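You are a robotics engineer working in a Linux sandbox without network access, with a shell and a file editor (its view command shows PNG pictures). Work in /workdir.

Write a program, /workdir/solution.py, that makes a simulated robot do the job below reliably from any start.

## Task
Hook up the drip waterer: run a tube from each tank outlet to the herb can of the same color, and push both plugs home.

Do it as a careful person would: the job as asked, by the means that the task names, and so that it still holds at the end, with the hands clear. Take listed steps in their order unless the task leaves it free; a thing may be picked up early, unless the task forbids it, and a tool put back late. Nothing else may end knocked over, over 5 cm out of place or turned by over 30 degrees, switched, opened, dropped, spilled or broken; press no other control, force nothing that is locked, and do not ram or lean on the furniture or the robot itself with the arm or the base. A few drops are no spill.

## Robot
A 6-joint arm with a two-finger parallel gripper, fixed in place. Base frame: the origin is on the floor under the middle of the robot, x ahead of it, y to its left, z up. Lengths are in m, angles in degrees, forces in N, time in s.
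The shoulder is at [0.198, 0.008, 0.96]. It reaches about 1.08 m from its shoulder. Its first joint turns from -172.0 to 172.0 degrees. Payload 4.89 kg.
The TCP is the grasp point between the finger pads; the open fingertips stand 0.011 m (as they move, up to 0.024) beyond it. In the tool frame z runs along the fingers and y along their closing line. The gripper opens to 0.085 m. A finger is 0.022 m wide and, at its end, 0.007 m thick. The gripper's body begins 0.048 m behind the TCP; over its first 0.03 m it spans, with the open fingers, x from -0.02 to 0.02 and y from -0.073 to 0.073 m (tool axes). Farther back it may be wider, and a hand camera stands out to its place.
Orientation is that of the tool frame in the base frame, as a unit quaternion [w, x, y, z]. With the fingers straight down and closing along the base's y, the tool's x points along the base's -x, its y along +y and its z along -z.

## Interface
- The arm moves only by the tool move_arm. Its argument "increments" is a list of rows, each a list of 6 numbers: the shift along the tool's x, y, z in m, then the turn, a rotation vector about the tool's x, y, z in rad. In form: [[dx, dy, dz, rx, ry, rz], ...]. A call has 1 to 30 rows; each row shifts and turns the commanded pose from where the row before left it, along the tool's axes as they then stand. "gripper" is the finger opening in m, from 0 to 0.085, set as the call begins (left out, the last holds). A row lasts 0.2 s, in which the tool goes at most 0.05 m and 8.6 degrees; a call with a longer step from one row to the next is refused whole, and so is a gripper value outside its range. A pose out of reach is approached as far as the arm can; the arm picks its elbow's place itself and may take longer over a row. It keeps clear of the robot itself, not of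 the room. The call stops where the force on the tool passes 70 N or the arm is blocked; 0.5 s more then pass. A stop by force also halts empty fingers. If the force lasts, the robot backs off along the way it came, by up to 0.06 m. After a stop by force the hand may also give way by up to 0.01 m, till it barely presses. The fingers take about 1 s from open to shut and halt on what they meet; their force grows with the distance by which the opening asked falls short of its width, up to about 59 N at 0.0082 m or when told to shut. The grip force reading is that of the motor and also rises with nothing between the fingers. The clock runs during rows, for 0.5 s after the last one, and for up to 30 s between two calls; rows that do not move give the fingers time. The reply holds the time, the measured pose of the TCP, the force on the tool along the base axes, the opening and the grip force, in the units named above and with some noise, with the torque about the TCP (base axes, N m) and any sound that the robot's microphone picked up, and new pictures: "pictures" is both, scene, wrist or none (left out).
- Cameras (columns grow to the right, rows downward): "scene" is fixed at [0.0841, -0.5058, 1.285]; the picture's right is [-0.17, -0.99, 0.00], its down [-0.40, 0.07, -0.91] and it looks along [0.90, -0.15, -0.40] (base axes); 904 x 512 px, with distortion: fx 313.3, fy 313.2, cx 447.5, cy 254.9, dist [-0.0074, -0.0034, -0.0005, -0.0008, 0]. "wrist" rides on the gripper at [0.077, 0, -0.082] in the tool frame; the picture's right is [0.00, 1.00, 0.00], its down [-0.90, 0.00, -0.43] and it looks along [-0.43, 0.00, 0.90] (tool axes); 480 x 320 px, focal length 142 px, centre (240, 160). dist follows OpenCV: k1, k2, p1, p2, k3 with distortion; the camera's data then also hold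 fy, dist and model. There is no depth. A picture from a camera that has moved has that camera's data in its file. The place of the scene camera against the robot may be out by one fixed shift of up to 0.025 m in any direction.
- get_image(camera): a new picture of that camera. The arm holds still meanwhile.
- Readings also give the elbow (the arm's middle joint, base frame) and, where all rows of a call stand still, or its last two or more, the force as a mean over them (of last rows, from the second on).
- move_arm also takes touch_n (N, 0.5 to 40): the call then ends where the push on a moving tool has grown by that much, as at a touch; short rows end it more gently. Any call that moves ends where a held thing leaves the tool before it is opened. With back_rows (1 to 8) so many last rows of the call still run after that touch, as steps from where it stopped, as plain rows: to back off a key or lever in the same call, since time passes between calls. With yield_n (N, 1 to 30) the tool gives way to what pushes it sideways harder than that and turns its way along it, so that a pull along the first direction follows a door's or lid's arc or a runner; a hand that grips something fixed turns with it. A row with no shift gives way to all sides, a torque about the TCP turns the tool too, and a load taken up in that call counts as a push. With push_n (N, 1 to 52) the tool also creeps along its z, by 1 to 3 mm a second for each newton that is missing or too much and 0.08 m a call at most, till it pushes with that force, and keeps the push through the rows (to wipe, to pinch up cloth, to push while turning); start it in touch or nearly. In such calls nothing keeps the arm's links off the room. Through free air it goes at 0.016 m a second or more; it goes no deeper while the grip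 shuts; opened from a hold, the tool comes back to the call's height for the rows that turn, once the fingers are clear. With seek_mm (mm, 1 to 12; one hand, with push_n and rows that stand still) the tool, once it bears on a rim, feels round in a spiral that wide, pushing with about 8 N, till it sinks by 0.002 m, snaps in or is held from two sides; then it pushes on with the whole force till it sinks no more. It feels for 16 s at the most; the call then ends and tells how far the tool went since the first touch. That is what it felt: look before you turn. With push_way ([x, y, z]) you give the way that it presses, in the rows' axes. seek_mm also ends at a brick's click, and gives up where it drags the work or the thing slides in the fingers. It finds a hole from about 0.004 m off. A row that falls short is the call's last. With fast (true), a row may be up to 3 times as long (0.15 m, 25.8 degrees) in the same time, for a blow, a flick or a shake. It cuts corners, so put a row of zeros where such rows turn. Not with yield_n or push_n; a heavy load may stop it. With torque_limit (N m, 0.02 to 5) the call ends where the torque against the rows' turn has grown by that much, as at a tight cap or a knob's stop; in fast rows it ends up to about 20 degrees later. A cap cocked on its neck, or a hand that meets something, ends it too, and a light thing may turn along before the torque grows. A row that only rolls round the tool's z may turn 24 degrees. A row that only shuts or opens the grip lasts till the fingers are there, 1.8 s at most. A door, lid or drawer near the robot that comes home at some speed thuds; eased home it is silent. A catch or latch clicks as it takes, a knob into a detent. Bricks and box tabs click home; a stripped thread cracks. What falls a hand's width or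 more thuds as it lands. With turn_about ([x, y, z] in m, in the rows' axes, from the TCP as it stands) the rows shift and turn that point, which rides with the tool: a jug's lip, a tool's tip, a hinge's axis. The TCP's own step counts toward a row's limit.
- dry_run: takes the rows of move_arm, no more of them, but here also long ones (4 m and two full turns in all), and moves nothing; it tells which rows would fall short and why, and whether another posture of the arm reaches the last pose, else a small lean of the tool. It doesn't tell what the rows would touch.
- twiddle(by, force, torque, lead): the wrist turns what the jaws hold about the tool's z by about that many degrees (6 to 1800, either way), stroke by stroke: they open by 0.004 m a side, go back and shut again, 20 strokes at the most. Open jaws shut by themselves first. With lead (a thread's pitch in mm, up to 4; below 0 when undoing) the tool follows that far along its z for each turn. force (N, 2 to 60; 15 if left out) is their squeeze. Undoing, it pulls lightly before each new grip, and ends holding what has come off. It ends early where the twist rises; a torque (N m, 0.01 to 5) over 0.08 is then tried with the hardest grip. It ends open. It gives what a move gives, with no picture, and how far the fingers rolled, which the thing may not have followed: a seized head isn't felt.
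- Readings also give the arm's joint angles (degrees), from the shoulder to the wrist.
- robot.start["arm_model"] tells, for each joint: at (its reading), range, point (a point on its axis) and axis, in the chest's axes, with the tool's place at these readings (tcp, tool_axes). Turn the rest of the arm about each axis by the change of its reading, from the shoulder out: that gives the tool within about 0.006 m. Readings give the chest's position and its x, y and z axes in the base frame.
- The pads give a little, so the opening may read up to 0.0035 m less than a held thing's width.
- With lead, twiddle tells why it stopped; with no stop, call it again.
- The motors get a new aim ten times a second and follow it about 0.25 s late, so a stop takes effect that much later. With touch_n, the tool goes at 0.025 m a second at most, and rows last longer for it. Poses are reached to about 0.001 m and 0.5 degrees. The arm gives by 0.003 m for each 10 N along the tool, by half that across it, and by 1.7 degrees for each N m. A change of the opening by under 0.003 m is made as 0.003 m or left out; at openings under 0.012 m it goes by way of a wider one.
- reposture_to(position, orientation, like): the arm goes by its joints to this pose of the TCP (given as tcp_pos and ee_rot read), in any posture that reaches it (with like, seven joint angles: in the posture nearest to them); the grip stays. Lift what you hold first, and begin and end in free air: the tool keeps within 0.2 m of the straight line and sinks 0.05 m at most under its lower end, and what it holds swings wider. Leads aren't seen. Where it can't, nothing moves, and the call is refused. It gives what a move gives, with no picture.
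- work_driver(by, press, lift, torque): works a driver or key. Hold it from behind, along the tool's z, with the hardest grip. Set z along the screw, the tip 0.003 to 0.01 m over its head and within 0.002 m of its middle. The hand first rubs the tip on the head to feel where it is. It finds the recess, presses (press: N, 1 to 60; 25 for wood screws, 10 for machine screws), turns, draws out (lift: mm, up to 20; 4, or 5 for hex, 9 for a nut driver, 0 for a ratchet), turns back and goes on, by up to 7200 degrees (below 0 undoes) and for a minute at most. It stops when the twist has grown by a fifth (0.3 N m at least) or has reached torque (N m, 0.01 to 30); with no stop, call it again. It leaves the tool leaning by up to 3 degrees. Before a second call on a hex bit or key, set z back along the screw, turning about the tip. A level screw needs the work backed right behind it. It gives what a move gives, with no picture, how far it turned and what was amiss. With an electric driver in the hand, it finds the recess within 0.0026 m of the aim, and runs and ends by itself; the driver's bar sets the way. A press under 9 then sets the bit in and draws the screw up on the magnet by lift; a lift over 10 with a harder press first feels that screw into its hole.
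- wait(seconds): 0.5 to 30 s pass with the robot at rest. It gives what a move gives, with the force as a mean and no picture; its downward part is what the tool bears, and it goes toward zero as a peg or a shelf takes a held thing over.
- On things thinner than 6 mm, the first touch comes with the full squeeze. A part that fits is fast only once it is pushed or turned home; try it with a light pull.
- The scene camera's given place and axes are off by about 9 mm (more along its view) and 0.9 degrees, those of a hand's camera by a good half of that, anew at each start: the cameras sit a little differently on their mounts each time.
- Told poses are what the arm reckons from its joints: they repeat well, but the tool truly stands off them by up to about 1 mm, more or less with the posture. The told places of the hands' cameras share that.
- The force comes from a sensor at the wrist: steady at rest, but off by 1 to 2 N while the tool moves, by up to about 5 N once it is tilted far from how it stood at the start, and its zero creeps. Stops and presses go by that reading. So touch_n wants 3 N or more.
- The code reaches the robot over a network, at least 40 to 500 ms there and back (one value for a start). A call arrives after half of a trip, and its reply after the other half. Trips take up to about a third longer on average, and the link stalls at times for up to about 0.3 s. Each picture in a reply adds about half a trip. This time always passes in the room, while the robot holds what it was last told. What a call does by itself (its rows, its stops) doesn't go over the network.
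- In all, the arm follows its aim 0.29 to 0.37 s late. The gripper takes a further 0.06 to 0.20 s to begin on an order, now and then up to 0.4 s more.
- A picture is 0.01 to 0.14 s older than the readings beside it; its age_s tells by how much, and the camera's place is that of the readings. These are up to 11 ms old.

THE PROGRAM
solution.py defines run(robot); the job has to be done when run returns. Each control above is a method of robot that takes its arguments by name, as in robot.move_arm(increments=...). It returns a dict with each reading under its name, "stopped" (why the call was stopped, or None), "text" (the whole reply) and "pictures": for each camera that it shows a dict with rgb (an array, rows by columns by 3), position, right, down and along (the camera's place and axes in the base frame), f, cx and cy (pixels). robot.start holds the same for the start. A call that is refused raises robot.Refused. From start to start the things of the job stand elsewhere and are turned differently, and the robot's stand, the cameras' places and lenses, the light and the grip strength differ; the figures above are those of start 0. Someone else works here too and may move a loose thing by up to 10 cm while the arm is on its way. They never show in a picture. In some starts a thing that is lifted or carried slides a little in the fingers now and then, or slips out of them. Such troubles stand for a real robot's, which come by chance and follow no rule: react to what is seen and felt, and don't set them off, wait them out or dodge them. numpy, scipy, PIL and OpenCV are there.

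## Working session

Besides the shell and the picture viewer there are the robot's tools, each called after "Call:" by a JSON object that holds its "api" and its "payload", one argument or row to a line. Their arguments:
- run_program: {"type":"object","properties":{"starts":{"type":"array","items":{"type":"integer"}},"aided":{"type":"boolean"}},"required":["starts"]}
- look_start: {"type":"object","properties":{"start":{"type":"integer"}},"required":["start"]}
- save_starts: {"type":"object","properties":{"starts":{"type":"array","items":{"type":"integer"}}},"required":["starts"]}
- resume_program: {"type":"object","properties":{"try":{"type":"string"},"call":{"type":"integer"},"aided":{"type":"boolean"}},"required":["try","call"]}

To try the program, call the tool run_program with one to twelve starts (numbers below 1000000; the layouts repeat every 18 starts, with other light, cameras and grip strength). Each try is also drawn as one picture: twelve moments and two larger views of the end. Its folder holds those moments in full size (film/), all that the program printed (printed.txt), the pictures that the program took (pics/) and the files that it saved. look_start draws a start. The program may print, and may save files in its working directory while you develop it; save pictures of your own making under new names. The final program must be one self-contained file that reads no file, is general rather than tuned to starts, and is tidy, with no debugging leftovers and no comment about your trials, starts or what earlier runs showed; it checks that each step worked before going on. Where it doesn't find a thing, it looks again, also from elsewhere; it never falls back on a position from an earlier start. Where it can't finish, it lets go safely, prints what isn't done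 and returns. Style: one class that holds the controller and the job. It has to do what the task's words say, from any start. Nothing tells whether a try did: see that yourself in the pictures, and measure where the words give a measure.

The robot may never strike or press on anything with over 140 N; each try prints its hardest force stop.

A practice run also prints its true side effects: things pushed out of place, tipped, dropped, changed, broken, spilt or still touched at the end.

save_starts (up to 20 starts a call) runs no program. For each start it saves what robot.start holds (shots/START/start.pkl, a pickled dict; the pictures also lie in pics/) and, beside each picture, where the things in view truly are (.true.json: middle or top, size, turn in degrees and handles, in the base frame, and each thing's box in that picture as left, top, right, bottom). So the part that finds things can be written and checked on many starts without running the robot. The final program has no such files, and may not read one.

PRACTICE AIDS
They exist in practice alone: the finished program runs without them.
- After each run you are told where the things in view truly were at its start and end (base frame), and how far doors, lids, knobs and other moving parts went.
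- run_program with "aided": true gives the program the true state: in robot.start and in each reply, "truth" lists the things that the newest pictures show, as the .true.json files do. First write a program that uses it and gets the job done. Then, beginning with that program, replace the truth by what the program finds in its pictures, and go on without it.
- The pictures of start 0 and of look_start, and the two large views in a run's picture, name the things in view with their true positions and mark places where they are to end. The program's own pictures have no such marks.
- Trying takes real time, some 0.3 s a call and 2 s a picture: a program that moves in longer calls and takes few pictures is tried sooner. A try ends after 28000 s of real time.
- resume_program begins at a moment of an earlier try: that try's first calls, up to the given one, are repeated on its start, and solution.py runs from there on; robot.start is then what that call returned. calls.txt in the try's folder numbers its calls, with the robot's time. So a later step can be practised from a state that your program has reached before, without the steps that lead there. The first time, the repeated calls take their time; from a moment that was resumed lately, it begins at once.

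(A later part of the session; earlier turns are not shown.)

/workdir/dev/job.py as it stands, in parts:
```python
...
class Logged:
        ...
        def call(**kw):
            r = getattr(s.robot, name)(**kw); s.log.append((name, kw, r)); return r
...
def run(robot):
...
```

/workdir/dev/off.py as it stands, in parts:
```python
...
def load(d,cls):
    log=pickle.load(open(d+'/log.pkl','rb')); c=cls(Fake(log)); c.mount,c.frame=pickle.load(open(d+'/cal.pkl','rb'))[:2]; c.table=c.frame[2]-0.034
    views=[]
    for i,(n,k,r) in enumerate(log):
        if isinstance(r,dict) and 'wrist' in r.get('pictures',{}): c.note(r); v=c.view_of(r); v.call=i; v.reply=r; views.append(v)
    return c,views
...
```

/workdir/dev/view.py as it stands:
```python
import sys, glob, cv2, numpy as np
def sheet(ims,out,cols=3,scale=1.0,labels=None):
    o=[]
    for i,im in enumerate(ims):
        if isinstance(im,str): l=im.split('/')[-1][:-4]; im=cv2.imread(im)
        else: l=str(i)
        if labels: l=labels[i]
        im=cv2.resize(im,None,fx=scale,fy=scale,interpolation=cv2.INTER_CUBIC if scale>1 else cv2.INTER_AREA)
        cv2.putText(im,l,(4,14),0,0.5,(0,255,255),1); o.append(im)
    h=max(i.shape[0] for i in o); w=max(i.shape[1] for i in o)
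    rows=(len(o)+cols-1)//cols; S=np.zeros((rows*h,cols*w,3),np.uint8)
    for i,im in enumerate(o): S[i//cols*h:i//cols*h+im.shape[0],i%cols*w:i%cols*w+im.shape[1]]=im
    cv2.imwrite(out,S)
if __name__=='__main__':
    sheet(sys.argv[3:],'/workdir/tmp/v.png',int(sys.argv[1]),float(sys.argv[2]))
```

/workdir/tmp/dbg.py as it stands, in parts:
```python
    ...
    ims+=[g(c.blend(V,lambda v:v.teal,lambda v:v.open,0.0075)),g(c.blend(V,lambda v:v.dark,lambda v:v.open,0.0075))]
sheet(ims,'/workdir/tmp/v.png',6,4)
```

```bash
cd /workdir && cat dev/parts/60_act* dev/parts/70_job*
```

```text
    # Handling plugs and tubes

    def back_out(self):
        """Backs the hand out level from under the tubes that are hooked up; tells whether none of them held it back."""
        if self.pose[AHEAD] < -0.11 or self.pose[HEIGHT] > 0.15 or not self.under_arcs(*[self.pose[RIGHT]] * 2):
            return True
        return not self.travel(self.changed(self.pose, ahead=-0.11), step=0.01, touch_n=7)["stopped"]

    def to_aisle(self, up=None):
        """Brings the hand out to the aisle, over any tube that is in its way, and then to this height."""
        for _ in range(5):
            if self.back_out():
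                break
            eased = self.changed(self.pose, ahead=self.pose[AHEAD] + 0.015)
            self.travel(eased, self.changed(eased, up=eased[HEIGHT] + 0.025), step=0.01, touch_n=12)
        back = self.changed(self.pose, ahead=min(self.pose[AHEAD], AISLE))
        self.travel(back, self.changed(back, up=up or back[HEIGHT]))

    def hover_over(self, pose, opening):
        over = self.changed(pose, up=pose[HEIGHT] + HOVER)
        gate = self.within_reach(self.changed(over, ahead=min(over[AHEAD], AISLE)))
        reply = self.travel(self.changed(gate, up=max(self.pose[HEIGHT], gate[HEIGHT])), gate, over, rest=2, gripper=opening,
                            pictures="wrist")
        if reply["stopped"]:
            return None
        view = self.develop(self.view_after(reply))
        self.weigh([view])
        return view

    def lower_to(self, pose, short=0.0025):
        """Lowers the hand till it gets there or touches something; tells whether it came near enough."""
        self.travel(self.changed(pose, up=pose[HEIGHT] + 0.018))
        self.travel(pose, step=0.005, touch_n=7, rest=1)
        return self.pose[HEIGHT] < pose[HEIGHT] + short

    def let_go(self, opening):
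        self.set_fingers(opening)
        self.travel(self.changed(self.pose, up=self.pose[HEIGHT] + HOVER), step=0.015)

    def holds_plug(self):
        return 0.012 < self.gap < 0.017

    def take_plug(self, grip):
        """Picks the plug up, if it still lies where it was seen."""
        plug, pose = grip.plug, grip.pose
        self.say("pick", plug.at, plug.up, np.degrees(pose[3:]), grip.opening, grip.risk)
        view = self.hover_over(pose, grip.opening)
        if view and any(np.linalg.norm(p.at - plug.at) < 0.009 + plug.up - PLUG_RADIUS for p in self.find_plugs([view])):
            if self.lower_to(pose, 0.006):
                self.set_fingers(0.0)
                self.say(" gap", self.gap, self.force)
                if self.holds_plug():
                    low = self.pose
                    reply = self.travel(self.changed(low, up=RAIL_HEIGHT + 0.004), step=0.006, touch_n=9, rest=1)
                    if self.holds_plug() and not reply["stopped"] and self.back_out():
                        return True
                    self.travel(self.changed(low, up=self.pose[HEIGHT]))
                    self.lower_to(low)
            self.let_go(grip.opening)
        self.say("FAILED to take the plug")
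        self.setbacks.append(plug.at)
        return False

    def take_tube(self, hold):
        """Closes the fingers on a tube, if it still lies where it was seen."""
        self.say("hold", hold.pose, hold.behind, hold.risk, hold.opening)
        view = self.hover_over(hold.pose, hold.opening)
        stretch = hold.at + self.footprint(0, hold.pose[TURN], 0, 0.006, (-0.006, 0.006))
        if view and self.sample(view, self.spot(*stretch.T, hold.pose[HEIGHT] - 0.004)[None], view.dark).max() > 0.4:
            if self.lower_to(hold.pose, 0.004):
                self.set_fingers(0.0)
                self.say(" gap", self.gap)
                if 0.002 < self.gap < 0.0075:
                    return True
            self.let_go(hold.opening)
        self.say("FAILED to take the tube")
        self.setbacks.append(hold.at)
        return False

    def carry_to(self, socket):
        """Brings the plug in the hand before the socket, over the loose tubes and round the ones that are hooked up."""
        home = self.socket_pose(socket, self.pose[TILT])
        before = self.changed(home, ahead=home[AHEAD] - STANDOFF)
        crowded = self.under_arcs(self.pose[RIGHT], home[RIGHT])
        back = self.changed(self.pose, ahead=min(self.pose[AHEAD], AISLE + 0.015 if crowded else -0.06))
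        if socket < SOCKETS:
            high = 0.085 if abs(home[RIGHT] - back[RIGHT]) > 0.04 else back[HEIGHT]
            way = [back, self.changed(back, up=high), self.changed(home, ahead=back[AHEAD], up=high),
                   self.changed(home, ahead=back[AHEAD], up=back[HEIGHT])]
        else:
            can = next(self.seat(can) for can, outlet in self.outlet_of.items() if outlet == socket)
            right = can[RIGHT] + np.clip(back[RIGHT] - can[RIGHT], -0.07, 0.07)
            way = [back, self.changed(home, ahead=-0.11, right=right, up=0.12, roll=0),
                   self.changed(home, ahead=-0.06, right=right, up=0.19, roll=0),
                   self.changed(home, ahead=0.03, up=0.195), self.changed(before, up=0.18)]
        reply = self.travel(*map(self.within_reach, way), before, step=0.025, rest=1)
        return not reply["stopped"] and self.holds_plug()

    def line_up(self, socket):
        """Looks how the plug sits in the fingers; gives the pose in which it would be home, or None."""
        home = self.socket_pose(socket, self.pose[TILT])
        if home is None:
            return None
        before = self.changed(home, ahead=home[AHEAD] - STANDOFF)
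        view = self.view_after(self.travel(before, rest=2, pictures="wrist"))
        seen = self.measure_plug(view, before[:3], rad(np.arange(-40, 41, 2)))
        self.say(" before", socket, self.gap, seen.score, np.degrees(seen.pitch), seen.offset * 1e3)
        if not self.holds_plug() or seen.score < 0.55:
            return None
        if abs(seen.pitch) < rad(7) and abs(seen.offset) < 0.003:
            return home
        along = np.clip(seen.offset, -0.002, 0.002) * seen.way[AHEAD]
        shift = np.array([along, 0, (seen.offset - along * seen.way[AHEAD]) / seen.way[HEIGHT]])
        pos, axes = self.tool_at(home)
        in_hand = (self.spot(*(home[:3] + shift)) - pos) @ axes
        home = self.socket_pose(socket, home[TILT] - seen.pitch * (abs(seen.pitch) > rad(5)))
        if home is None or not rad(-5) < home[TILT] < rad(50):
            return None
        pos, axes = self.tool_at(home)
        home[:3] += self.seat(socket) - self.local(pos + axes @ in_hand)
        self.say(" corrected", home[:3] - self.seat(socket), np.degrees(home[TILT]))
        return home if self.clearance(self.changed(home, ahead=home[AHEAD] - 0.002), 0.015, socket) > 0 else None

    def push_in(self, socket, idle, hardest):
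        """Pushes ahead, a little harder each time, till the plug snaps in or the fingers near the face; then eases off."""
        snaps = self.snaps
        for _ in range(12):
            load = self.load_since(idle)
            depth = self.pose[AHEAD] - self.seat(socket)[AHEAD] + (self.pos - self.tool_at(self.pose)[0]) @ self.heading(self.frame[3])
            self.say("  push", -load[AHEAD], depth * 1e3, load, "snap" if self.snaps > snaps else None, self.gap)
            if self.snaps > snaps or -load[AHEAD] > hardest or depth > 0.0035:
                break
            if self.nudge([0.004, *np.clip(load[1:] * GIVE, -0.002, 0.002)], rows=2, rest=2)["stopped"]:
                break
        self.ease(idle)

    def press_home(self, socket, home, retry):
        """Feels for the hole with the plug in the hand and pushes it in; tells whether it snapped.

        A plug that sticks halfway is left in the hole for a moment, to be gripped anew and straight."""
        self.travel(self.changed(home, ahead=home[AHEAD] - 0.015), step=0.005, rest=2)
        idle, snaps = self.force, self.snaps
        reply = self.run_rows([STILL] * 10, push_n=10, push_way=(self.axes.T @ self.heading(self.frame[3])).tolist(), seek_mm=6)
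        self.ease(idle, keep=8)
        self.say("  seek", str(reply["stopped"])[18:60], (self.pose - home)[:3] * 1e3, reply.get("the tool went since the first touch"))
        if self.snaps == snaps:
            self.push_in(socket, idle, 42)
        in_hole = (retry or "sank" in (reply["stopped"] or "")) and self.pose[AHEAD] > home[AHEAD] - 0.0055
        if self.snaps == snaps and in_hole and self.holds_plug():
            self.set_fingers(0.022)
            self.travel(self.changed(self.socket_pose(socket, home[TILT]), ahead=self.seat(socket)[AHEAD] - 0.006), step=0.004, rest=1)
            self.set_fingers(0.0)
            self.say("  regrip", self.gap)
            if self.holds_plug():
                self.push_in(socket, idle, 52)
        return self.snaps > snaps

    def plug_in(self, grip):
        """Takes a plug off the table and pushes it home. If that fails it is laid back on the table."""
        if not self.take_plug(grip):
            return False
        if self.carry_to(grip.socket):
            for retry in range(3):
                home = self.line_up(grip.socket)
                if home is None:
                    break
                if self.press_home(grip.socket, home, retry):
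                    self.filled.add(grip.socket)
                    self.let_go(0.025)
                    return True
                self.travel(self.changed(self.pose, ahead=home[AHEAD] - STANDOFF), step=0.005)
        self.say("FAILED to plug in", grip.socket, self.gap)
        self.lay_down(grip.pose)
        return False

    def lay_down(self, pose):
        """Takes what is left in the hand away from the waterer and lays it on the table."""
        if self.pose[HEIGHT] > 0.1:
            self.travel(self.changed(self.pose, up=max(self.pose[HEIGHT], 0.195)))
        if self.gap > 0.002:
            back = self.changed(self.pose, ahead=min(self.pose[AHEAD], -0.06 if self.pose[HEIGHT] < 0.1 else -0.11))
            pose = self.changed(pose, up=PLUG_RADIUS + 0.001, tilt=self.pose[TILT])
            over = self.changed(pose, up=RAIL_HEIGHT + 0.004)
            self.travel(back, self.within_reach(self.changed(over, ahead=min(over[AHEAD], back[AHEAD]))), over)
            self.lower_to(pose)
            self.let_go(0.026)

    def take_seated_plug(self, socket, out=0.0):
        """Closes the fingers on the plug in a socket, which stands out by this much; tells whether they hold it."""
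        home = next((pose for tilt in (18, 24, 30, 35) if (pose := self.socket_pose(socket, rad(tilt))) is not None), None)
        if home is None:
            return False
        self.to_aisle(home[HEIGHT] + HOVER)
        pose = self.changed(home, ahead=home[AHEAD] - out)
        if self.hover_over(pose, 0.028) and self.lower_to(pose):
            self.set_fingers(0.0)
            self.say(" seated gap", self.gap)
            if self.holds_plug():
                return True
        self.let_go(0.028)
        return False

    def press_again(self, socket, out):
        """Pushes on a plug that may have come loose in its socket; tells whether it snapped in anew."""
        self.say("PRESS again", socket, out)
        snaps = self.snaps
        if self.take_seated_plug(socket, np.clip(out, 0.002, 0.008)):
            self.run_rows([STILL] * 2)
            self.push_in(socket, self.force, 45)
            self.let_go(0.025)
        return self.snaps > snaps

    def unplug(self, socket):
        """Pulls the plug out of a socket; tells whether it is in the hand."""
        self.say("unplug", socket)
        if not self.take_seated_plug(socket):
            return False
        pops = self.pops
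        for _ in range(7):
            reply = self.nudge([-0.005, 0, 0], rows=2, rest=2)
            self.say("  pull", self.force @ self.waterer_axes(), self.gap, reply.get("heard"), reply["stopped"])
            if reply["stopped"] or not self.holds_plug():
                self.let_go(0.028)
                return False
        self.filled.discard(socket)
        self.pops, self.last_can = pops, None
        if socket < SOCKETS:
            self.back_out()
        else:
            self.travel(self.changed(self.pose, up=self.pose[HEIGHT] + HOVER), step=0.01, touch_n=7)
        return True

    def draw_aside(self, scene, plug, side):
        """Moves a plug that the fingers can't get at to a free place, by its tube. Of crossed legs, the upper is lifted over."""
        crossed = plug.over_partner != 0 and plug.partner is not scene.seated
        if crossed and (plug.over_partner < 0) != (self.in_vain % 3 == 2):
            plug = plug.partner
        hold = self.plan_hold(scene, plug, 0.075 if crossed else 0.015)
        if hold.risk > 14:
            return False
        swing = self.plan_swing(scene, hold, side)
        self.say("drag", plug.over_partner or "", plug.at, np.degrees(plug.turn), swing.slide, np.degrees(swing.angle), swing.cost)
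        if not self.take_tube(hold):
            return False
        bend, low = self.bend_of(plug), self.pose
        arm = low[:2] - bend
        angle = swing.angle * (1.1 + 2 * hold.behind)
        way = []
        for share in np.linspace(0, 1, 5):
            place = bend + min(2 * share, 1) * swing.slide + np.linalg.norm(arm) * self.unit(np.arctan2(arm[1], arm[0]) + share * angle)
            turn = np.clip(low[TURN] + share * angle, *self.turn_range(low))
            way.append(self.within_reach(np.r_[place, low[HEIGHT] + 0.010 + (0.8 if crossed else 0.15) * hold.behind, turn, 0, 0]))
        if self.clearance(np.r_[plug.at, plug.up, plug.turn, 0, 0], 0.02) < 0.004:
            way[0][HEIGHT] = way[1][HEIGHT] = low[HEIGHT] + 0.004
        self.travel(*way, step=0.006, touch_n=7)
        self.lower_to(self.changed(self.pose, up=PLUG_RADIUS + 0.001))
        self.let_go(hold.opening)
        return True

    def lift_off(self, scene, hold):
        """Lifts a tube by its bend till both legs hang clear of the tube beneath, and lays it down away from that."""
        landing = self.plan_landing(scene, hold)
        self.say("LIFT", hold.plug.at, hold.behind, hold.risk, "to", getattr(landing, "touch", None), landing.cost)
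        if landing.cost > 12 or not self.take_tube(hold):
            return False
        low, touch = self.pose, landing.touch
        forward = np.clip(-0.14 - low[AHEAD], 0, 0.09) * self.unit(low[TURN])
        up = [np.r_[low[:2] + share * forward, height, low[TURN], lean * touch[TILT], 0]
              for share, height, lean in ((0.2, 0.07, 0.6), (0.6, 0.14, 1), (1, 0.19, 1), (1, 0.28, 1))]
        across = self.unit(low[TURN] + np.pi / 2)
        free_leg = np.sign((hold.plug.partner.course[round(hold.behind / STRIDE) - 8, :2] - hold.at) @ across)
        along, aside = self.unit(touch[TURN]), free_leg * self.unit(touch[TURN] + np.pi / 2)
        down = [np.r_[touch[:2] - back * along + side * aside, height, touch[TURN], lean * touch[TILT], 0]
                for back, side, height, lean in ((0, 0.02, 0.27, 1), (0, 0.02, 0.205, 1), (0.005, -0.025, 0.18, 1), (0.03, -0.025, 0.13, 0.9),
                                                 (0.07, -0.02, 0.08, 0.6), (0.10, -0.02, 0.035, 0.27), (0.115, -0.02, 0.025, 0))]
        if not self.travel(*map(self.within_reach, up + down[:1]), step=0.012, rest=6)["stopped"]:
            if not self.travel(*map(self.within_reach, down[1:]), step=0.012)["stopped"]:
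                self.lower_to(self.changed(self.pose, up=0.011))
        self.let_go(hold.opening)
        self.travel(self.changed(self.pose, tilt=0))
        return True

    def pull_free(self, flipped, tubes):
        """Pulls the tube in the hand up and back till it hangs free, then draws it down along the aisle, plug first."""
        begin, end = self.plan_lane(tubes)
        self.say("lane", begin, end)
        start = self.changed(self.pose, tilt=0, roll=0)
        for sway in (0, 0.05, -0.05):
            way = [self.changed(start, ahead=ahead, right=np.clip(start[RIGHT] + sway, -0.25, 0.25), up=up)
                   for ahead, up in ((-0.17, 0.11), (-0.21, 0.25), (-0.23, 0.47)) if up > self.pose[HEIGHT] - 0.03]
            if not self.travel(*map(self.within_reach, way), step=0.008, touch_n=4)["stopped"] or self.gap < 0.002:
                break
            self.travel(self.changed(self.pose, up=self.pose[HEIGHT] - 0.04))
        else:
            self.travel(self.changed(self.pose, ahead=-0.13, up=0.06))
            self.lower_to(self.changed(self.pose, up=PLUG_RADIUS + 0.001))
            self.let_go(0.026)
            return
        turn = np.sign(end - begin) * (-np.pi / 2 if flipped else np.pi / 2)
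        down = [self.within_reach(np.array([AISLE - 0.01, begin + share * (end - begin), up, turn, 0, 0]))
                for share, up in ((0, 0.42), (0, 0.35), (0.3, 0.31), (0.6, 0.24), (0.85, 0.14), (1, 0.04))]
        if self.gap > 0.002 and not self.travel(down[0], step=0.015, rest=10)["stopped"]:
            if not self.travel(*down[1:], step=0.012)["stopped"]:
                self.lower_to(self.changed(self.pose, up=PLUG_RADIUS + 0.001))
        self.let_go(0.026)
    # The job

    def free_side(self, right):
        done = [self.seat(socket)[RIGHT] for socket in self.filled if socket < SOCKETS]
        return 1 if right > np.mean(done or [0]) else -1

    def start_tube(self, scene):
        """Takes one step toward getting the next tube's first plug into a can's socket."""
        astray = [plug for plug in scene.loose if plug.partner is None or plug.course[:, HEIGHT].max() > 0.03]
        starts = self.plan_starts(scene)
        if starts and not astray and self.in_vain % 5 == 4:
            astray = min(starts, key=lambda start: start.wish).plug.tube.ends
        pull = self.plan_pull(scene, astray)
        if pull.risk < 8 + self.in_vain and self.in_vain % 5 != 3:
            self.say("PULL", pull.plug.at, pull.behind, pull.risk)
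            if self.take_tube(pull) if pull.behind else self.take_plug(pull):
                self.pull_free(pull.flipped, [tube for tube in scene.tubes if all(tube is not plug.tube for plug in astray)])
            return
        if not starts:
            return
        best, wished = starts[0], min(starts, key=lambda start: start.wish + 0.1 * min(start.grip.risk, 10))
        if best.grip.risk > 4 + self.in_vain or best.cost > wished.wish + 3 + self.in_vain:
            self.say("wished", wished.plug.at, wished.wish, wished.grip.risk, "best", best.plug.at, best.cost)
            self.draw_aside(scene, wished.plug, 0)
            return
        self.say("START", best.grip.socket, best.cost, "under", len(best.plug.tube.lies_under))
        self.strangers = best.plug.odds
        self.plug_in(best.grip)

    def finish_tube(self, scene, can):
        """Takes one step toward getting the other plug of this can's tube into its tank outlet."""
        own, plug = scene.seated.tube, scene.seated.partner
        self.say("FINISH", can, plug and plug.at, plug and plug.doubt, "under", len(own.lies_under))
        self.strangers = [(other, 0.6 * odds) for other, odds in scene.seated.odds]
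        singles = [other for other in scene.loose if other.partner is None]
        if plug is None and len(singles) == 1 and len(scene.loose) == 2 * SOCKETS - len(self.filled):
            plug = singles[0]
            plug.doubt = 0.0
        if (plug is None and self.in_vain > 0) or self.in_vain > 8:
            if self.unplug(can):
                self.pull_free(False, [tube for tube in scene.tubes if len(tube.ends) == 2 and tube is not own])
            return
        if plug is None:
            return
        lift = self.plan_lift(scene)
        if lift.risk < 9 and self.in_vain < 5 and self.lift_off(scene, lift):
            return
        if lift.risk < 9 and self.in_vain < 3:
            return
        grip = self.plan_grip(scene, plug, self.outlet_of[can])
        if grip.risk > 4 + 0.5 * self.in_vain or plug.doubt > 0.2 + 0.1 * self.in_vain:
            self.say(" risk", grip.risk)
            self.draw_aside(scene, plug, self.free_side(self.seat(can)[RIGHT]))
        elif self.plug_in(grip):
            self.last_can, self.strangers = can, []

    def still_on_table(self, plug):
        """Whether the tube from a plug in a can's socket still has its bend on the table and ends in a loose plug."""
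        middle = plug.course[round(0.14 / STRIDE):round(0.24 / STRIDE)]
        return plug.partner is not None and middle[:, HEIGHT].max() < 0.02 and middle[:, AHEAD].min() < -0.14

    def look_at_seats(self):
        """By how much each plug that should be home stands out of its socket; infinite where none is seen."""
        self.to_aisle(0.23)
        fits = {socket: [] for socket in self.filled}
        for right in (-0.17, -0.085, 0, 0.085, 0.17)[::1 if self.pose[RIGHT] < 0 else -1]:
            pose = self.within_reach(np.array([0.02, right, 0.23, 0, rad(12), 0]))
            view = self.view_after(self.travel(self.changed(pose, ahead=min(self.pose[AHEAD], pose[AHEAD])), pose, rest=2,
                                               gripper=0.085, pictures="wrist"))
            for socket in fits:
                if abs(self.seat(socket)[RIGHT] - right) < 0.12:
                    fits[socket].append(self.measure_plug(view, self.seat(socket), [0.0]))
        self.to_aisle()
        out = {}
        for socket, seen in fits.items():
            best = max(fit.score for fit in seen)
            out[socket] = np.mean([-fit.offset / fit.way[AHEAD] for fit in seen if fit.score > best - 0.06]) if best > 0.5 else np.inf
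        self.say("SEATS", np.array([out[s] for s in sorted(out)]) * 1e3, np.array([max(f.score for f in fits[s]) for s in sorted(out)]))
        return out

    def check_seats(self):
        """Makes sure that the plugs are home, also the one that was heard to come loose; tells whether nothing was amiss."""
        out = self.look_at_seats()
        unexplained, self.pops, fine = self.pops, 0, not self.pops
        for socket in sorted(out, key=out.get, reverse=True)[:3]:
            if out[socket] == np.inf:
                self.filled.discard(socket)
                self.last_can, unexplained, fine = None, unexplained - 1, False
            elif (unexplained > 0 or out[socket] > 0.0045) and self.press_again(socket, out[socket]):
                unexplained, fine = unexplained - 1, False
        return fine and not self.pops

    def take_step(self):
        """Looks at the table and does the next thing: ends the tube that is begun, mends a wrong one, or begins one."""
        for can, outlet in self.outlet_of.items():
            if can in self.filled and outlet not in self.filled:
                return self.finish_tube(self.look_over_table(can), can)
        stray = [outlet for can, outlet in self.outlet_of.items() if outlet in self.filled and can not in self.filled]
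        scene = self.look_over_table(self.last_can)
        if scene.seated and self.still_on_table(scene.seated):
            stray.append(self.outlet_of[self.last_can])
        if not stray:
            self.start_tube(self.read_table(scene.views, None) if scene.seated and scene.seated.partner else scene)
        elif self.unplug(stray[0]):
            self.pull_free(False, [tube for tube in scene.tubes if len(tube.ends) == 2])

    def hook_up_all(self):
        """Tells whether all tubes are hooked up and their plugs were seen to be home."""
        for _ in range(80):
            self.checkpoint()
            before = set(self.filled)
            if len(self.filled) < 2 * SOCKETS and not self.pops:
                self.take_step()
            elif self.check_seats() and len(self.filled) == 2 * SOCKETS:
                return True
            self.in_vain = self.in_vain + 1 if self.filled == before else 0
            if self.in_vain > 14:
                break
        return False

    def work(self):
        if self.frame is None and not self.survey():
            print("Not done: the waterer was not found, so no tube is hooked up.")
            return
        try:
            done = self.hook_up_all()
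        except self.robot.Refused as refusal:
            print("A move was refused:", refusal)
            done = False
            if self.shut:
                self.lay_down(self.changed(self.pose, ahead=AISLE, roll=0))
        self.to_aisle(0.23)
        left = [can + 1 for can in range(SOCKETS) if can not in self.hooked_up()]
        print("All tubes are hooked up." if done else f"Not done: no tube at cans {left} from the left." if left
              else "Not done: a plug may not be home.")
```

```bash
cd /workdir && cat dev/tail_dev.py dev/build.sh dev/ev.sh dev/judge.py dev/ed.py; cat dev/resume.sh dev/rexp.sh; ls runs | tail -20
```

```text
    def say(self, *words):
        with np.printoptions(precision=3, suppress=True, linewidth=220):
            words = [round(float(w), 4) if isinstance(w, (float, np.floating)) else w for w in words]
            text = " ".join(str(w) for w in words).replace("np.float64", "").replace("array", "").replace("\n", "")
        print(f"[{len(getattr(self.robot, 'log', [0])) - 1}]", text, file=open("out.txt", "a"))

    def show(self, scene):
        V = scene.views
        w = sum(v.sharp * (self.lay_flat(v, v.open, 0.003) + 1e-3) for v in V) + 1e-9
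        im = sum(self.lay_flat(v, v.rgb, 0.003) * (v.sharp * (self.lay_flat(v, v.open, 0.003) + 1e-3))[..., None] for v in V) / w[..., None]
        im = np.uint8(im[..., ::-1]).copy()
        px = lambda p: np.int32(np.round((np.asarray(p)[..., :2] - MAP_FROM) / CELL * 16))[..., ::-1]
        plugs = ([scene.seated] if scene.seated else []) + scene.loose
        cols = [(0, 255, 0), (255, 0, 0), (0, 255, 255), (255, 0, 255), (255, 255, 0), (0, 128, 255), (255, 255, 255)]
        done = []
        for p in plugs:
            if p.partner is not None and not any(q is p.partner for q in done):
                cv2.polylines(im, [px(p.course)], False, (0, 0, 255) if p is scene.seated else cols[len(done) % 7], 1, cv2.LINE_AA, 4)
                done.append(p)
        for p in scene.loose:
            cv2.line(im, px(p.at), px(p.at + .022 * self.unit(p.turn)), (0, 0, 255) if p.up < 0.008 else (255, 0, 255), 1 if p.partner else 3, cv2.LINE_AA, 4)
        n = len(getattr(self.robot, 'log', [0])) - 1
        scene.picture = im[::-1][25:345, 25:-25].copy()
        if hasattr(self.robot, 'log'):
            cv2.imwrite(f"map_{n:03d}.png", scene.picture)
            self.say("look", len(scene.loose), "costs", np.round([p.cost for p in done]), "doubt", np.round([p.doubt for p in done], 1), "top", np.round([p.course[:, 2].max() for p in done], 3), "under", [(round(t.line[:, 1].mean(), 2), round(o.line[:, 1].mean(), 2)) for t in scene.tubes for o in t.lies_under])

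    def checkpoint(self):
        n = len(self.robot.log) - 1 + getattr(self, 'first_call', 0)
        state = {k: v for k, v in self.__dict__.items() if k not in ('robot', 'first_call')}
        state['strangers'] = [(Rec(at=p.at, turn=p.turn), o) for p, o in self.strangers]
        pickle.dump(state, open(f'state_{n:03d}.pkl', 'wb'))
        if len(self.robot.log) > getattr(self, 'max_calls', 760): raise RuntimeError('too many calls')


import pickle, time, traceback


class Logged:
    def __init__(s, robot):
        s.robot = robot; s.start = robot.start; s.Refused = robot.Refused; s.log = [('start', {}, robot.start)]

    def __getattr__(s, name):
        def call(**kw):
            r = getattr(s.robot, name)(**kw); s.log.append((name, kw, r)); return r
        return call


def run(robot):
    L = Logged(robot)
    job = DripWatererJob(L)
    try:
        job.work()
    except Exception:
        job.say(traceback.format_exc().replace("\n", " | ")); print(traceback.format_exc()[-300:])
    finally:
        pickle.dump(L.log, open('log.pkl', 'wb')); pickle.dump((job.mount, job.frame), open('cal.pkl', 'wb'))
#!/bin/bash
cd /workdir && cat dev/parts/*.py dev/tail_dev.py > dev/job.py && python3 -m py_compile dev/job.py && cp dev/job.py solution.py
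#!/bin/bash
# short event list of a run dir
grep -E "START|FINISH|LIFT|PULL|wished|corrected|drag|FAILED|STOPPED|risk|Error|fetch|unplug|GIVE|regrip|PRESS|SEATS" $1/out.txt | sed -E 's/[()]//g; s/([0-9]\.[0-9]{2})[0-9]+/\1/g; s/ +/ /g; s/\[ /[/g; s/ \]/]/g; s/([^0-9])0\.([0-9])/\1.\2/g; s/START/S/; s/FINISH/F/; s/ under 0//' | cut -c1-${2:-70} | head -${3:-40} | awk '{printf "%s | ", $0} END {print ""}'
import sys; sys.path.insert(0,'/workdir/dev')
from off import *; from job import *
OUT={0:9,1:7,2:11,3:8,4:13,5:10,6:12}
for d in sys.argv[1:]:
    log=pickle.load(open(d+'/log.pkl','rb')); j=DripWatererJob(Fake(log)); j.mount,j.frame=pickle.load(open(d+'/cal.pkl','rb'))[:2]
    if j.frame is None: print(d,'no frame'); continue
    seats=np.array([j.seat(k) for k in range(14)]); pairs={}
    for n,k,r in [x for x in log if x[2].get('pictures')][-5:]:
        T=r.get('truth',[])
        for i,t in enumerate(T[:-2]):
            if t['name']=='drip tube' and T[i+1]['name']==T[i+2]['name']=='tube plug':
                P=[j.local(np.array(T[i+x]['centre'])) for x in (1,2)]; s=[int(np.argmin(np.linalg.norm(seats-p,axis=1))) for p in P]
                e=[np.linalg.norm(seats[a]-p) for a,p in zip(s,P)]
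                if max(e)<0.01: pairs[min(s)]=(max(s),max(e))
    bad=[c for c in pairs if OUT.get(c)!=pairs[c][0] or pairs[c][1]>0.003]
    hard=[(i,r['stopped'][-90:][:0]+r['stopped'].split('limit at ')[1].split(' ')[0]) for i,(n,k,r) in enumerate(log) if 'passed its limit' in str(r.get('stopped'))]
    heard=[(i,r['heard']) for i,(n,k,r) in enumerate(log) if r.get('heard') and r['heard']!='snap']
    left=[i for i,(n,k,r) in enumerate(log) if r.get('stopped') and not any(w in r['stopped'] for w in ('sank','passed its limit','changed by as much'))]
    print(d[5:],'calls',len(log),'pairs seen',len(pairs),'bad',bad,'hard',hard,'heard',heard,'other',[(i,log[i][2]['stopped'][15:55]) for i in left])
P='/workdir/dev/parts/'
def sub(path, old, new, count=1):
    s=open(P+path).read(); assert s.count(old)>=1, (path, old[:60]); open(P+path,'w').write(s.replace(old,new,count))
def between(path, start, end, new):
    s=open(P+path).read(); i=s.index(start); j=s.index(end,i) if end else len(s); open(P+path,'w').write(s[:i]+new+s[j:])
#!/bin/bash
# dev/resume.sh rundir call [max_calls]: solution.py goes on from the checkpoint of that run
cd /workdir && cat dev/parts/*.py dev/tail_dev.py > solution.py && cat >> solution.py <<EOT

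def run(robot):
    L = Logged(robot)
    job = DripWatererJob.__new__(DripWatererJob)
    job.robot = L
    job.__dict__.update(pickle.load(open('/workdir/$1/state_%03d.pkl' % $2, 'rb')))
    job.first_call = $2; job.max_calls = ${3:-700}
    job.note(robot.start)
    try:
        job.work()
    except Exception:
        job.say(traceback.format_exc().replace("\n", " | ")); print(traceback.format_exc()[-300:])
    finally:
        pickle.dump(L.log, open('log.pkl', 'wb')); pickle.dump((job.mount, job.frame), open('cal.pkl', 'wb'))
EOT
python3 -m py_compile solution.py
#!/bin/bash
# dev/rexp.sh rundir call expfile: solution.py runs experiment(job) from the checkpoint of that run
cd /workdir && dev/resume.sh $1 $2 && sed -i 's/^        job.work()$/        experiment(job)/' solution.py && cat >> solution.py <<EOT

def plugs_true(job, reply):
    return [job.local(np.array(t['centre'])) for t in reply.get('truth', []) if t['name'] == 'tube plug']
EOT
cat $3 >> solution.py; python3 -m py_compile solution.py
021_start14
021_start17
021_start4
021_start7
022_start21
022_start24
022_start27
022_start31
025_start18
025_start19
025_start20
025_start21
025_start22
025_start25
025_start28
025_start30
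025_start31
025_start32
025_start34
025_start35
```

```bash
cd /workdir && grep -n -E "^\[(38[0-9]|39[0-9]|40[0-9]|41[0-9])\]" runs/025_start25/out.txt | cut -c1-220; echo; grep -n -E "^\[(66[0-9]|67[0-9]|68[0-9]|69[0-9]|70[0-9])\]" runs/025_start32/out.txt | cut -c1-220; ls runs/025_start32 | head -50 | tr '\n' ' '; ls runs/025_start32/film; cat tmp/zoom.py; cat dev/off.py
```

```text
156:[390] look 4 costs [12. 12.] doubt [0.4 0.4] top [0.008 0.007] under [((0.2), (0.25)), ((0.2), (0.25)), ((0.2), (0.1))]
157:[390] wished [-0.061  0.281] 4.2431 7.0132 best [-0.03   0.206] 7.9517
158:[390] drag  [-0.061  0.281] 30.0 [0. 0.] -80.0 1.6755
159:[390] hold [-0.09   0.264  0.007  0.547  0.     0.   ] 0.038 1.0615 0.012
160:[394]  gap 0.0027
161:[395] STOPPED [-0.09   0.157  0.023 -0.199  0.     0.   ] [ 2.8  0.  -0.3] stopped in row 25: the force on the tool changed by as much 
162:[400] STOPPED [-0.09   0.154  0.037 -0.199  0.     0.   ] [ 6.2  1.6 -4.6] stopped in row 2: the force on the tool changed by as much a
163:[402] STOPPED [-0.078  0.153  0.059 -0.199  0.     0.   ] [ 4.6  0.6 -4.6] stopped in row 2: the force on the tool changed by as much a
164:[404] STOPPED [-0.067  0.152  0.079 -0.199  0.     0.   ] [ 5.1  1.3 -6.2] stopped in row 2: the force on the tool changed by as much a
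165:[405] STOPPED [-0.052  0.152  0.093 -0.199  0.     0.   ] [ 3.1  1.1 -6. ] stopped in row 5: the force on the tool changed by as much a
166:[406] STOPPED [-0.057  0.152  0.089 -0.199  0.     0.   ] [ 4.  -0.1 -4.9] stopped in row 2: the force on the tool changed by as much a
167:[407] STOPPED [-0.043  0.151  0.101 -0.199  0.     0.   ] [ 2.9  0.8 -6.1] stopped in row 5: the force on the tool changed by as much a
168:[408] STOPPED [-0.049  0.152  0.097 -0.199  0.     0.   ] [ 4.  -0.7 -4.9] stopped in row 2: the force on the tool changed by as much a
169:[409] STOPPED [-0.035  0.152  0.107 -0.199  0.     0.   ] [ 2.   0.8 -7.4] stopped in row 5: the force on the tool changed by as much a
170:[410] STOPPED [-0.074  0.157  0.091 -0.199  0.     0.   ] [ 19.7  -6.8 -11.1] stopped in row 4: the force on the tool passed its limit at 
171:[411] STOPPED [-0.084  0.163  0.081 -0.199  0.     0.   ] [20.6 -7.4 -7.6] stopped in row 3: the force on the tool passed its limit at 
172:[412] STOPPED [-0.094  0.165  0.071 -0.199  0.     0.   ] [19.3 -4.2 -7.2] stopped in row 4: the force on the tool passed its limit at 
173:[413] STOPPED [-0.096  0.167  0.066 -0.199  0.     0.   ] [22.9 -5.7 -5.9] stopped in row 4: the force on the tool passed its limit at 
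174:[414] STOPPED [-0.101  0.17   0.065 -0.199  0.     0.   ] [29.2 -5.9 -9.3] stopped in row 4: the force on the tool passed its limit at 
175:[415] STOPPED [-0.103  0.17   0.061 -0.199  0.     0.   ] [28.2 -6.7 -7.3] stopped in row 4: the force on the tool passed its limit at 
176:[416] STOPPED [-0.096  0.169  0.061 -0.199  0.     0.   ] [11.2 -1.3 -3.3] stopped in row 2: the force on the tool changed by as much a
177:[417] STOPPED [-0.079  0.168  0.071 -0.199  0.     0.   ] [ 6.8  1.2 -5.7] stopped in row 6: the force on the tool changed by as much a
178:[418] STOPPED [-0.08   0.167  0.07  -0.199  0.     0.   ] [ 5.3  1.2 -4. ] stopped in row 2: the force on the tool changed by as much a
179:[419] STOPPED [-0.065  0.166  0.086 -0.199  0.     0.   ] [ 3.5  1.2 -5.4] stopped in row 5: the force on the tool changed by as much a

187:[661]  gap 0.0147 [ 0.63 -1.06  0.45]
188:[664]  before 2 0.0147 0.9206 -2.0 1.2
189:[667]   seek  it sank and bears again, or is held from  [-5.966  0.548  0.83 ] [0.0006, -0.0037, 0.001]
190:[667]   push -0.0399 -5.9656 [ 0.04  0.19 -0.51] None 0.0147
191:[668]   push 12.0208 -5.7655 [-12.021   1.975   3.3  ] None 0.0147
192:[669]   push 19.5207 -4.3655 [-19.521   1.722   2.66 ] None 0.0147
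193:[670]   push 27.011 -3.7656 [-27.011   2.439   2.37 ] None 0.0147
194:[671]   push 26.6895 0.6345 [-26.69   -1.171   0.72 ] snap 0.0147
195:[679] STOPPED [-0.044 -0.065  0.069  0.     0.314  0.   ] [ 1.6 -4.1 -1.3] stopped in row 5: the force on the tool changed by as much a
196:[681] STOPPED [-0.032 -0.064  0.088  0.     0.314  0.   ] [ 0.7 -4.2 -5.9] stopped in row 2: the force on the tool changed by as much a
197:[682] STOPPED [-0.017 -0.064  0.099  0.     0.314  0.   ] [ 0.4 -2.8 -5.9] stopped in row 5: the force on the tool changed by as much a
198:[683] STOPPED [-0.023 -0.065  0.096  0.     0.314  0.   ] [ 2.2 -4.7 -4.9] stopped in row 2: the force on the tool changed by as much a
199:[684] STOPPED [-0.009 -0.065  0.105  0.     0.314  0.   ] [ 0.6 -2.6 -6.5] stopped in row 5: the force on the tool changed by as much a
200:[685] STOPPED [-0.018 -0.065  0.1    0.     0.314  0.   ] [ 2.  -3.9 -4.6] stopped in row 3: the force on the tool changed by as much a
201:[686] STOPPED [-0.004 -0.065  0.108  0.     0.314  0.   ] [ 0.8 -2.4 -6.8] stopped in row 5: the force on the tool changed by as much a
202:[687] STOPPED [-0.011 -0.066  0.105  0.     0.314  0.   ] [ 2.8 -4.5 -5.8] stopped in row 2: the force on the tool changed by as much a
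203:[688] STOPPED [ 0.003 -0.066  0.113  0.     0.314  0.   ] [ 1.  -1.7 -7. ] stopped in row 5: the force on the tool changed by as much a
204:[689] STOPPED [-0.044 -0.076  0.096  0.     0.314  0.   ] [  9.  -16.   -9.5] stopped in row 5: the force on the tool passed its limit at 
205:[690] STOPPED [-0.06  -0.086  0.085  0.     0.314  0.   ] [  7.9 -18.3  -7. ] stopped in row 3: the force on the tool passed its limit at 
206:[691] STOPPED [-0.073 -0.091  0.077  0.     0.314  0.   ] [  3.2 -12.5  -3.3] stopped in row 3: the force on the tool passed its limit at 
207:[695] look 5 costs [15. 14. 23.] doubt [0. 0. 0.] top [0.034 0.014 0.014] under []
208:[695] FINISH 2 [-0.252 -0.189] 0.0001 under 0
209:[695] pick [-0.252 -0.189] 0.0075 [-108.   18.    0.] 0.03 0.0
210:[699]  gap 0.0147 [ 0.45 -1.   -0.39]
211:[703]  before 11 0.0147 0.9242 2.0 -0.8
212:[708]   seek  [-5.785  0.522  1.433] [0.0006, -0.0022, 0.0014]
213:[708]   push 5.3898 -5.7854 [-5.39  -0.572  1.55 ] None 0.0147
214:[709]   push 13.1708 -3.9853 [-13.171   2.015   1.92 ] None 0.0147
cal.pkl calls.txt film film.png log.pkl map_021.png map_031.png map_059.png map_069.png map_097.png map_107.png map_125.png map_135.png map_164.png map_174.png map_201.png map_211.png map_256.png map_266.png map_285.png map_295.png map_302.png map_312.png map_328.png map_338.png map_377.png map_387.png map_408.png map_418.png map_445.png map_455.png map_462.png map_472.png map_479.png map_489.png map_518.png map_528.png map_544.png map_554.png map_584.png map_594.png map_621.png map_631.png map_647.png map_657.png map_695.png map_761.png map_771.png map_778.png map_788.png 00_0s.png
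01_53s.png
02_118s.png
03_187s.png
04_310s.png
05_491s.png
06_701s.png
07_911s.png
08_1142s.png
09_1409s.png
10_1737s.png
11_2106s.png
import sys; sys.path.insert(0,'dev'); sys.path.insert(0,'tmp')
from pl4 import *
def crop(run, call, a, r, half=0.11, can=None):
    j, views = load(f'runs/{run}', DripWatererJob)
    st = max(f for f in glob.glob(f'runs/{run}/state_*.pkl') if int(f[-7:-4]) < call); c0=int(st[-7:-4])
    V=[j.develop(v) for v in views if c0 < v.call <= call]; j.weigh(V)
    v=max(V,key=lambda v: float(j.read(v.sharp,np.array([a,r]))))
    A,R=np.meshgrid(np.arange(a+half,a-half,-0.0006),np.arange(r-half,r+half,0.0006),indexing='ij')
    im=np.uint8(j.sample(v,j.spot(A,R,0.005)))[...,::-1].copy(); cv2.putText(im,f'{run[4:]}@{call}',(3,14),0,.5,(0,0,255),1); return im
if __name__=='__main__':
    ims=[crop(x.split(',')[0],int(x.split(',')[1]),float(x.split(',')[2]),float(x.split(',')[3])) for x in sys.argv[1:]]
    ims=[i[:366,:366] for i in ims]
    while len(ims)%4: ims.append(ims[0]*0)
    cv2.imwrite('tmp/v.png',np.vstack([np.hstack(ims[i:i+4]) for i in range(0,len(ims),4)]))
import sys, pickle, glob, numpy as np, cv2
sys.path.insert(0,'/workdir/dev')
from view import sheet
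class Fake:
    def __init__(s,log): s.start=log[0][2]; s.Refused=Exception
def load(d,cls):
    log=pickle.load(open(d+'/log.pkl','rb')); c=cls(Fake(log)); c.mount,c.frame=pickle.load(open(d+'/cal.pkl','rb'))[:2]; c.table=c.frame[2]-0.034
    views=[]
    for i,(n,k,r) in enumerate(log):
        if isinstance(r,dict) and 'wrist' in r.get('pictures',{}): c.note(r); v=c.view_of(r); v.call=i; v.reply=r; views.append(v)
    return c,views
def survey_dir(s): return f'/workdir/runs/{8 if s<9 else 9:03d}_start{s}'
```

```bash
cd /workdir && cat > dev/wp.py <<'EOF'
import sys,pickle,cv2,numpy as np
# dev/wp.py cols scale run:call[:cam] ...  -> tmp/v.png (nearest wrist picture at or before the call)
cols,scale=int(sys.argv[1]),float(sys.argv[2]); ims=[]; logs={}
for x in sys.argv[3:]:
    p=x.split(':'); run,call=p[0],int(p[1]); cam=p[2] if len(p)>2 else 'wrist'
    log=logs.setdefault(run,None) or pickle.load(open(f'/workdir/runs/{run}/log.pkl','rb')); logs[run]=log
    while cam not in log[call][2].get('pictures',{}): call-=1
    im=cv2.resize(np.uint8(log[call][2]['pictures'][cam]['rgb'])[...,::-1],None,fx=scale,fy=scale,interpolation=cv2.INTER_CUBIC)
    cv2.putText(im,f'{run[4:]}@{call}',(3,14),0,.5,(0,0,255),1); ims.append(im)
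while len(ims)%cols: ims.append(ims[0]*0)
cv2.imwrite('/workdir/tmp/v.png',np.vstack([np.hstack(ims[i:i+cols]) for i in range(0,len(ims),cols)]))
EOF
python3 dev/wp.py 2 1.5 025_start32:651 025_start32:654 025_start32:658 025_start32:664 && sed -n 178,187p runs/025_start32/out.txt | cut -c1-200; sed -n 672,680p runs/025_start32/calls.txt | cut -c1-200
```

```text
[631] look 6 costs [11. 12. 15.] doubt [0. 0. 0.] top [0.006 0.01  0.008] under [((-0.29), (-0.23)), ((-0.23), (-0.11))]
[631] wished [-0.143 -0.185] 0.4847 7.0188 best [-0.143 -0.185] 7.5035
[631] drag 0.0023 [-0.143 -0.185] -62.6617 [-0.011  0.028] -28.0 4.5749
[631] hold [-0.191 -0.104  0.008 -0.996  0.     0.   ] 0.098 0.4488 0.018
[635]  gap 0.0025
[647] look 5 costs [10. 14.] doubt [0. 0.] top [0.007 0.007] under []
[657] look 6 costs [ 9. 11. 14.] doubt [0. 0. 0.] top [0.008 0.006 0.007] under [((-0.29), (-0.23))]
[657] START 2 0.3753 under 0
[657] pick [-0.188 -0.158] 0.0075 [-84.  18.   0.] 0.03 0.0
[661]  gap 0.0147 [ 0.63 -1.06  0.45]
672 1836.4 s move_arm
673 1838.1 s move_arm
674 1839.8 s move_arm
675 1841.6 s move_arm
676 1843.3 s move_arm
677 1845.2 s move_arm
678 1846.8 s move_arm
679 1849.4 s move_arm
680 1851.9 s move_arm
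```

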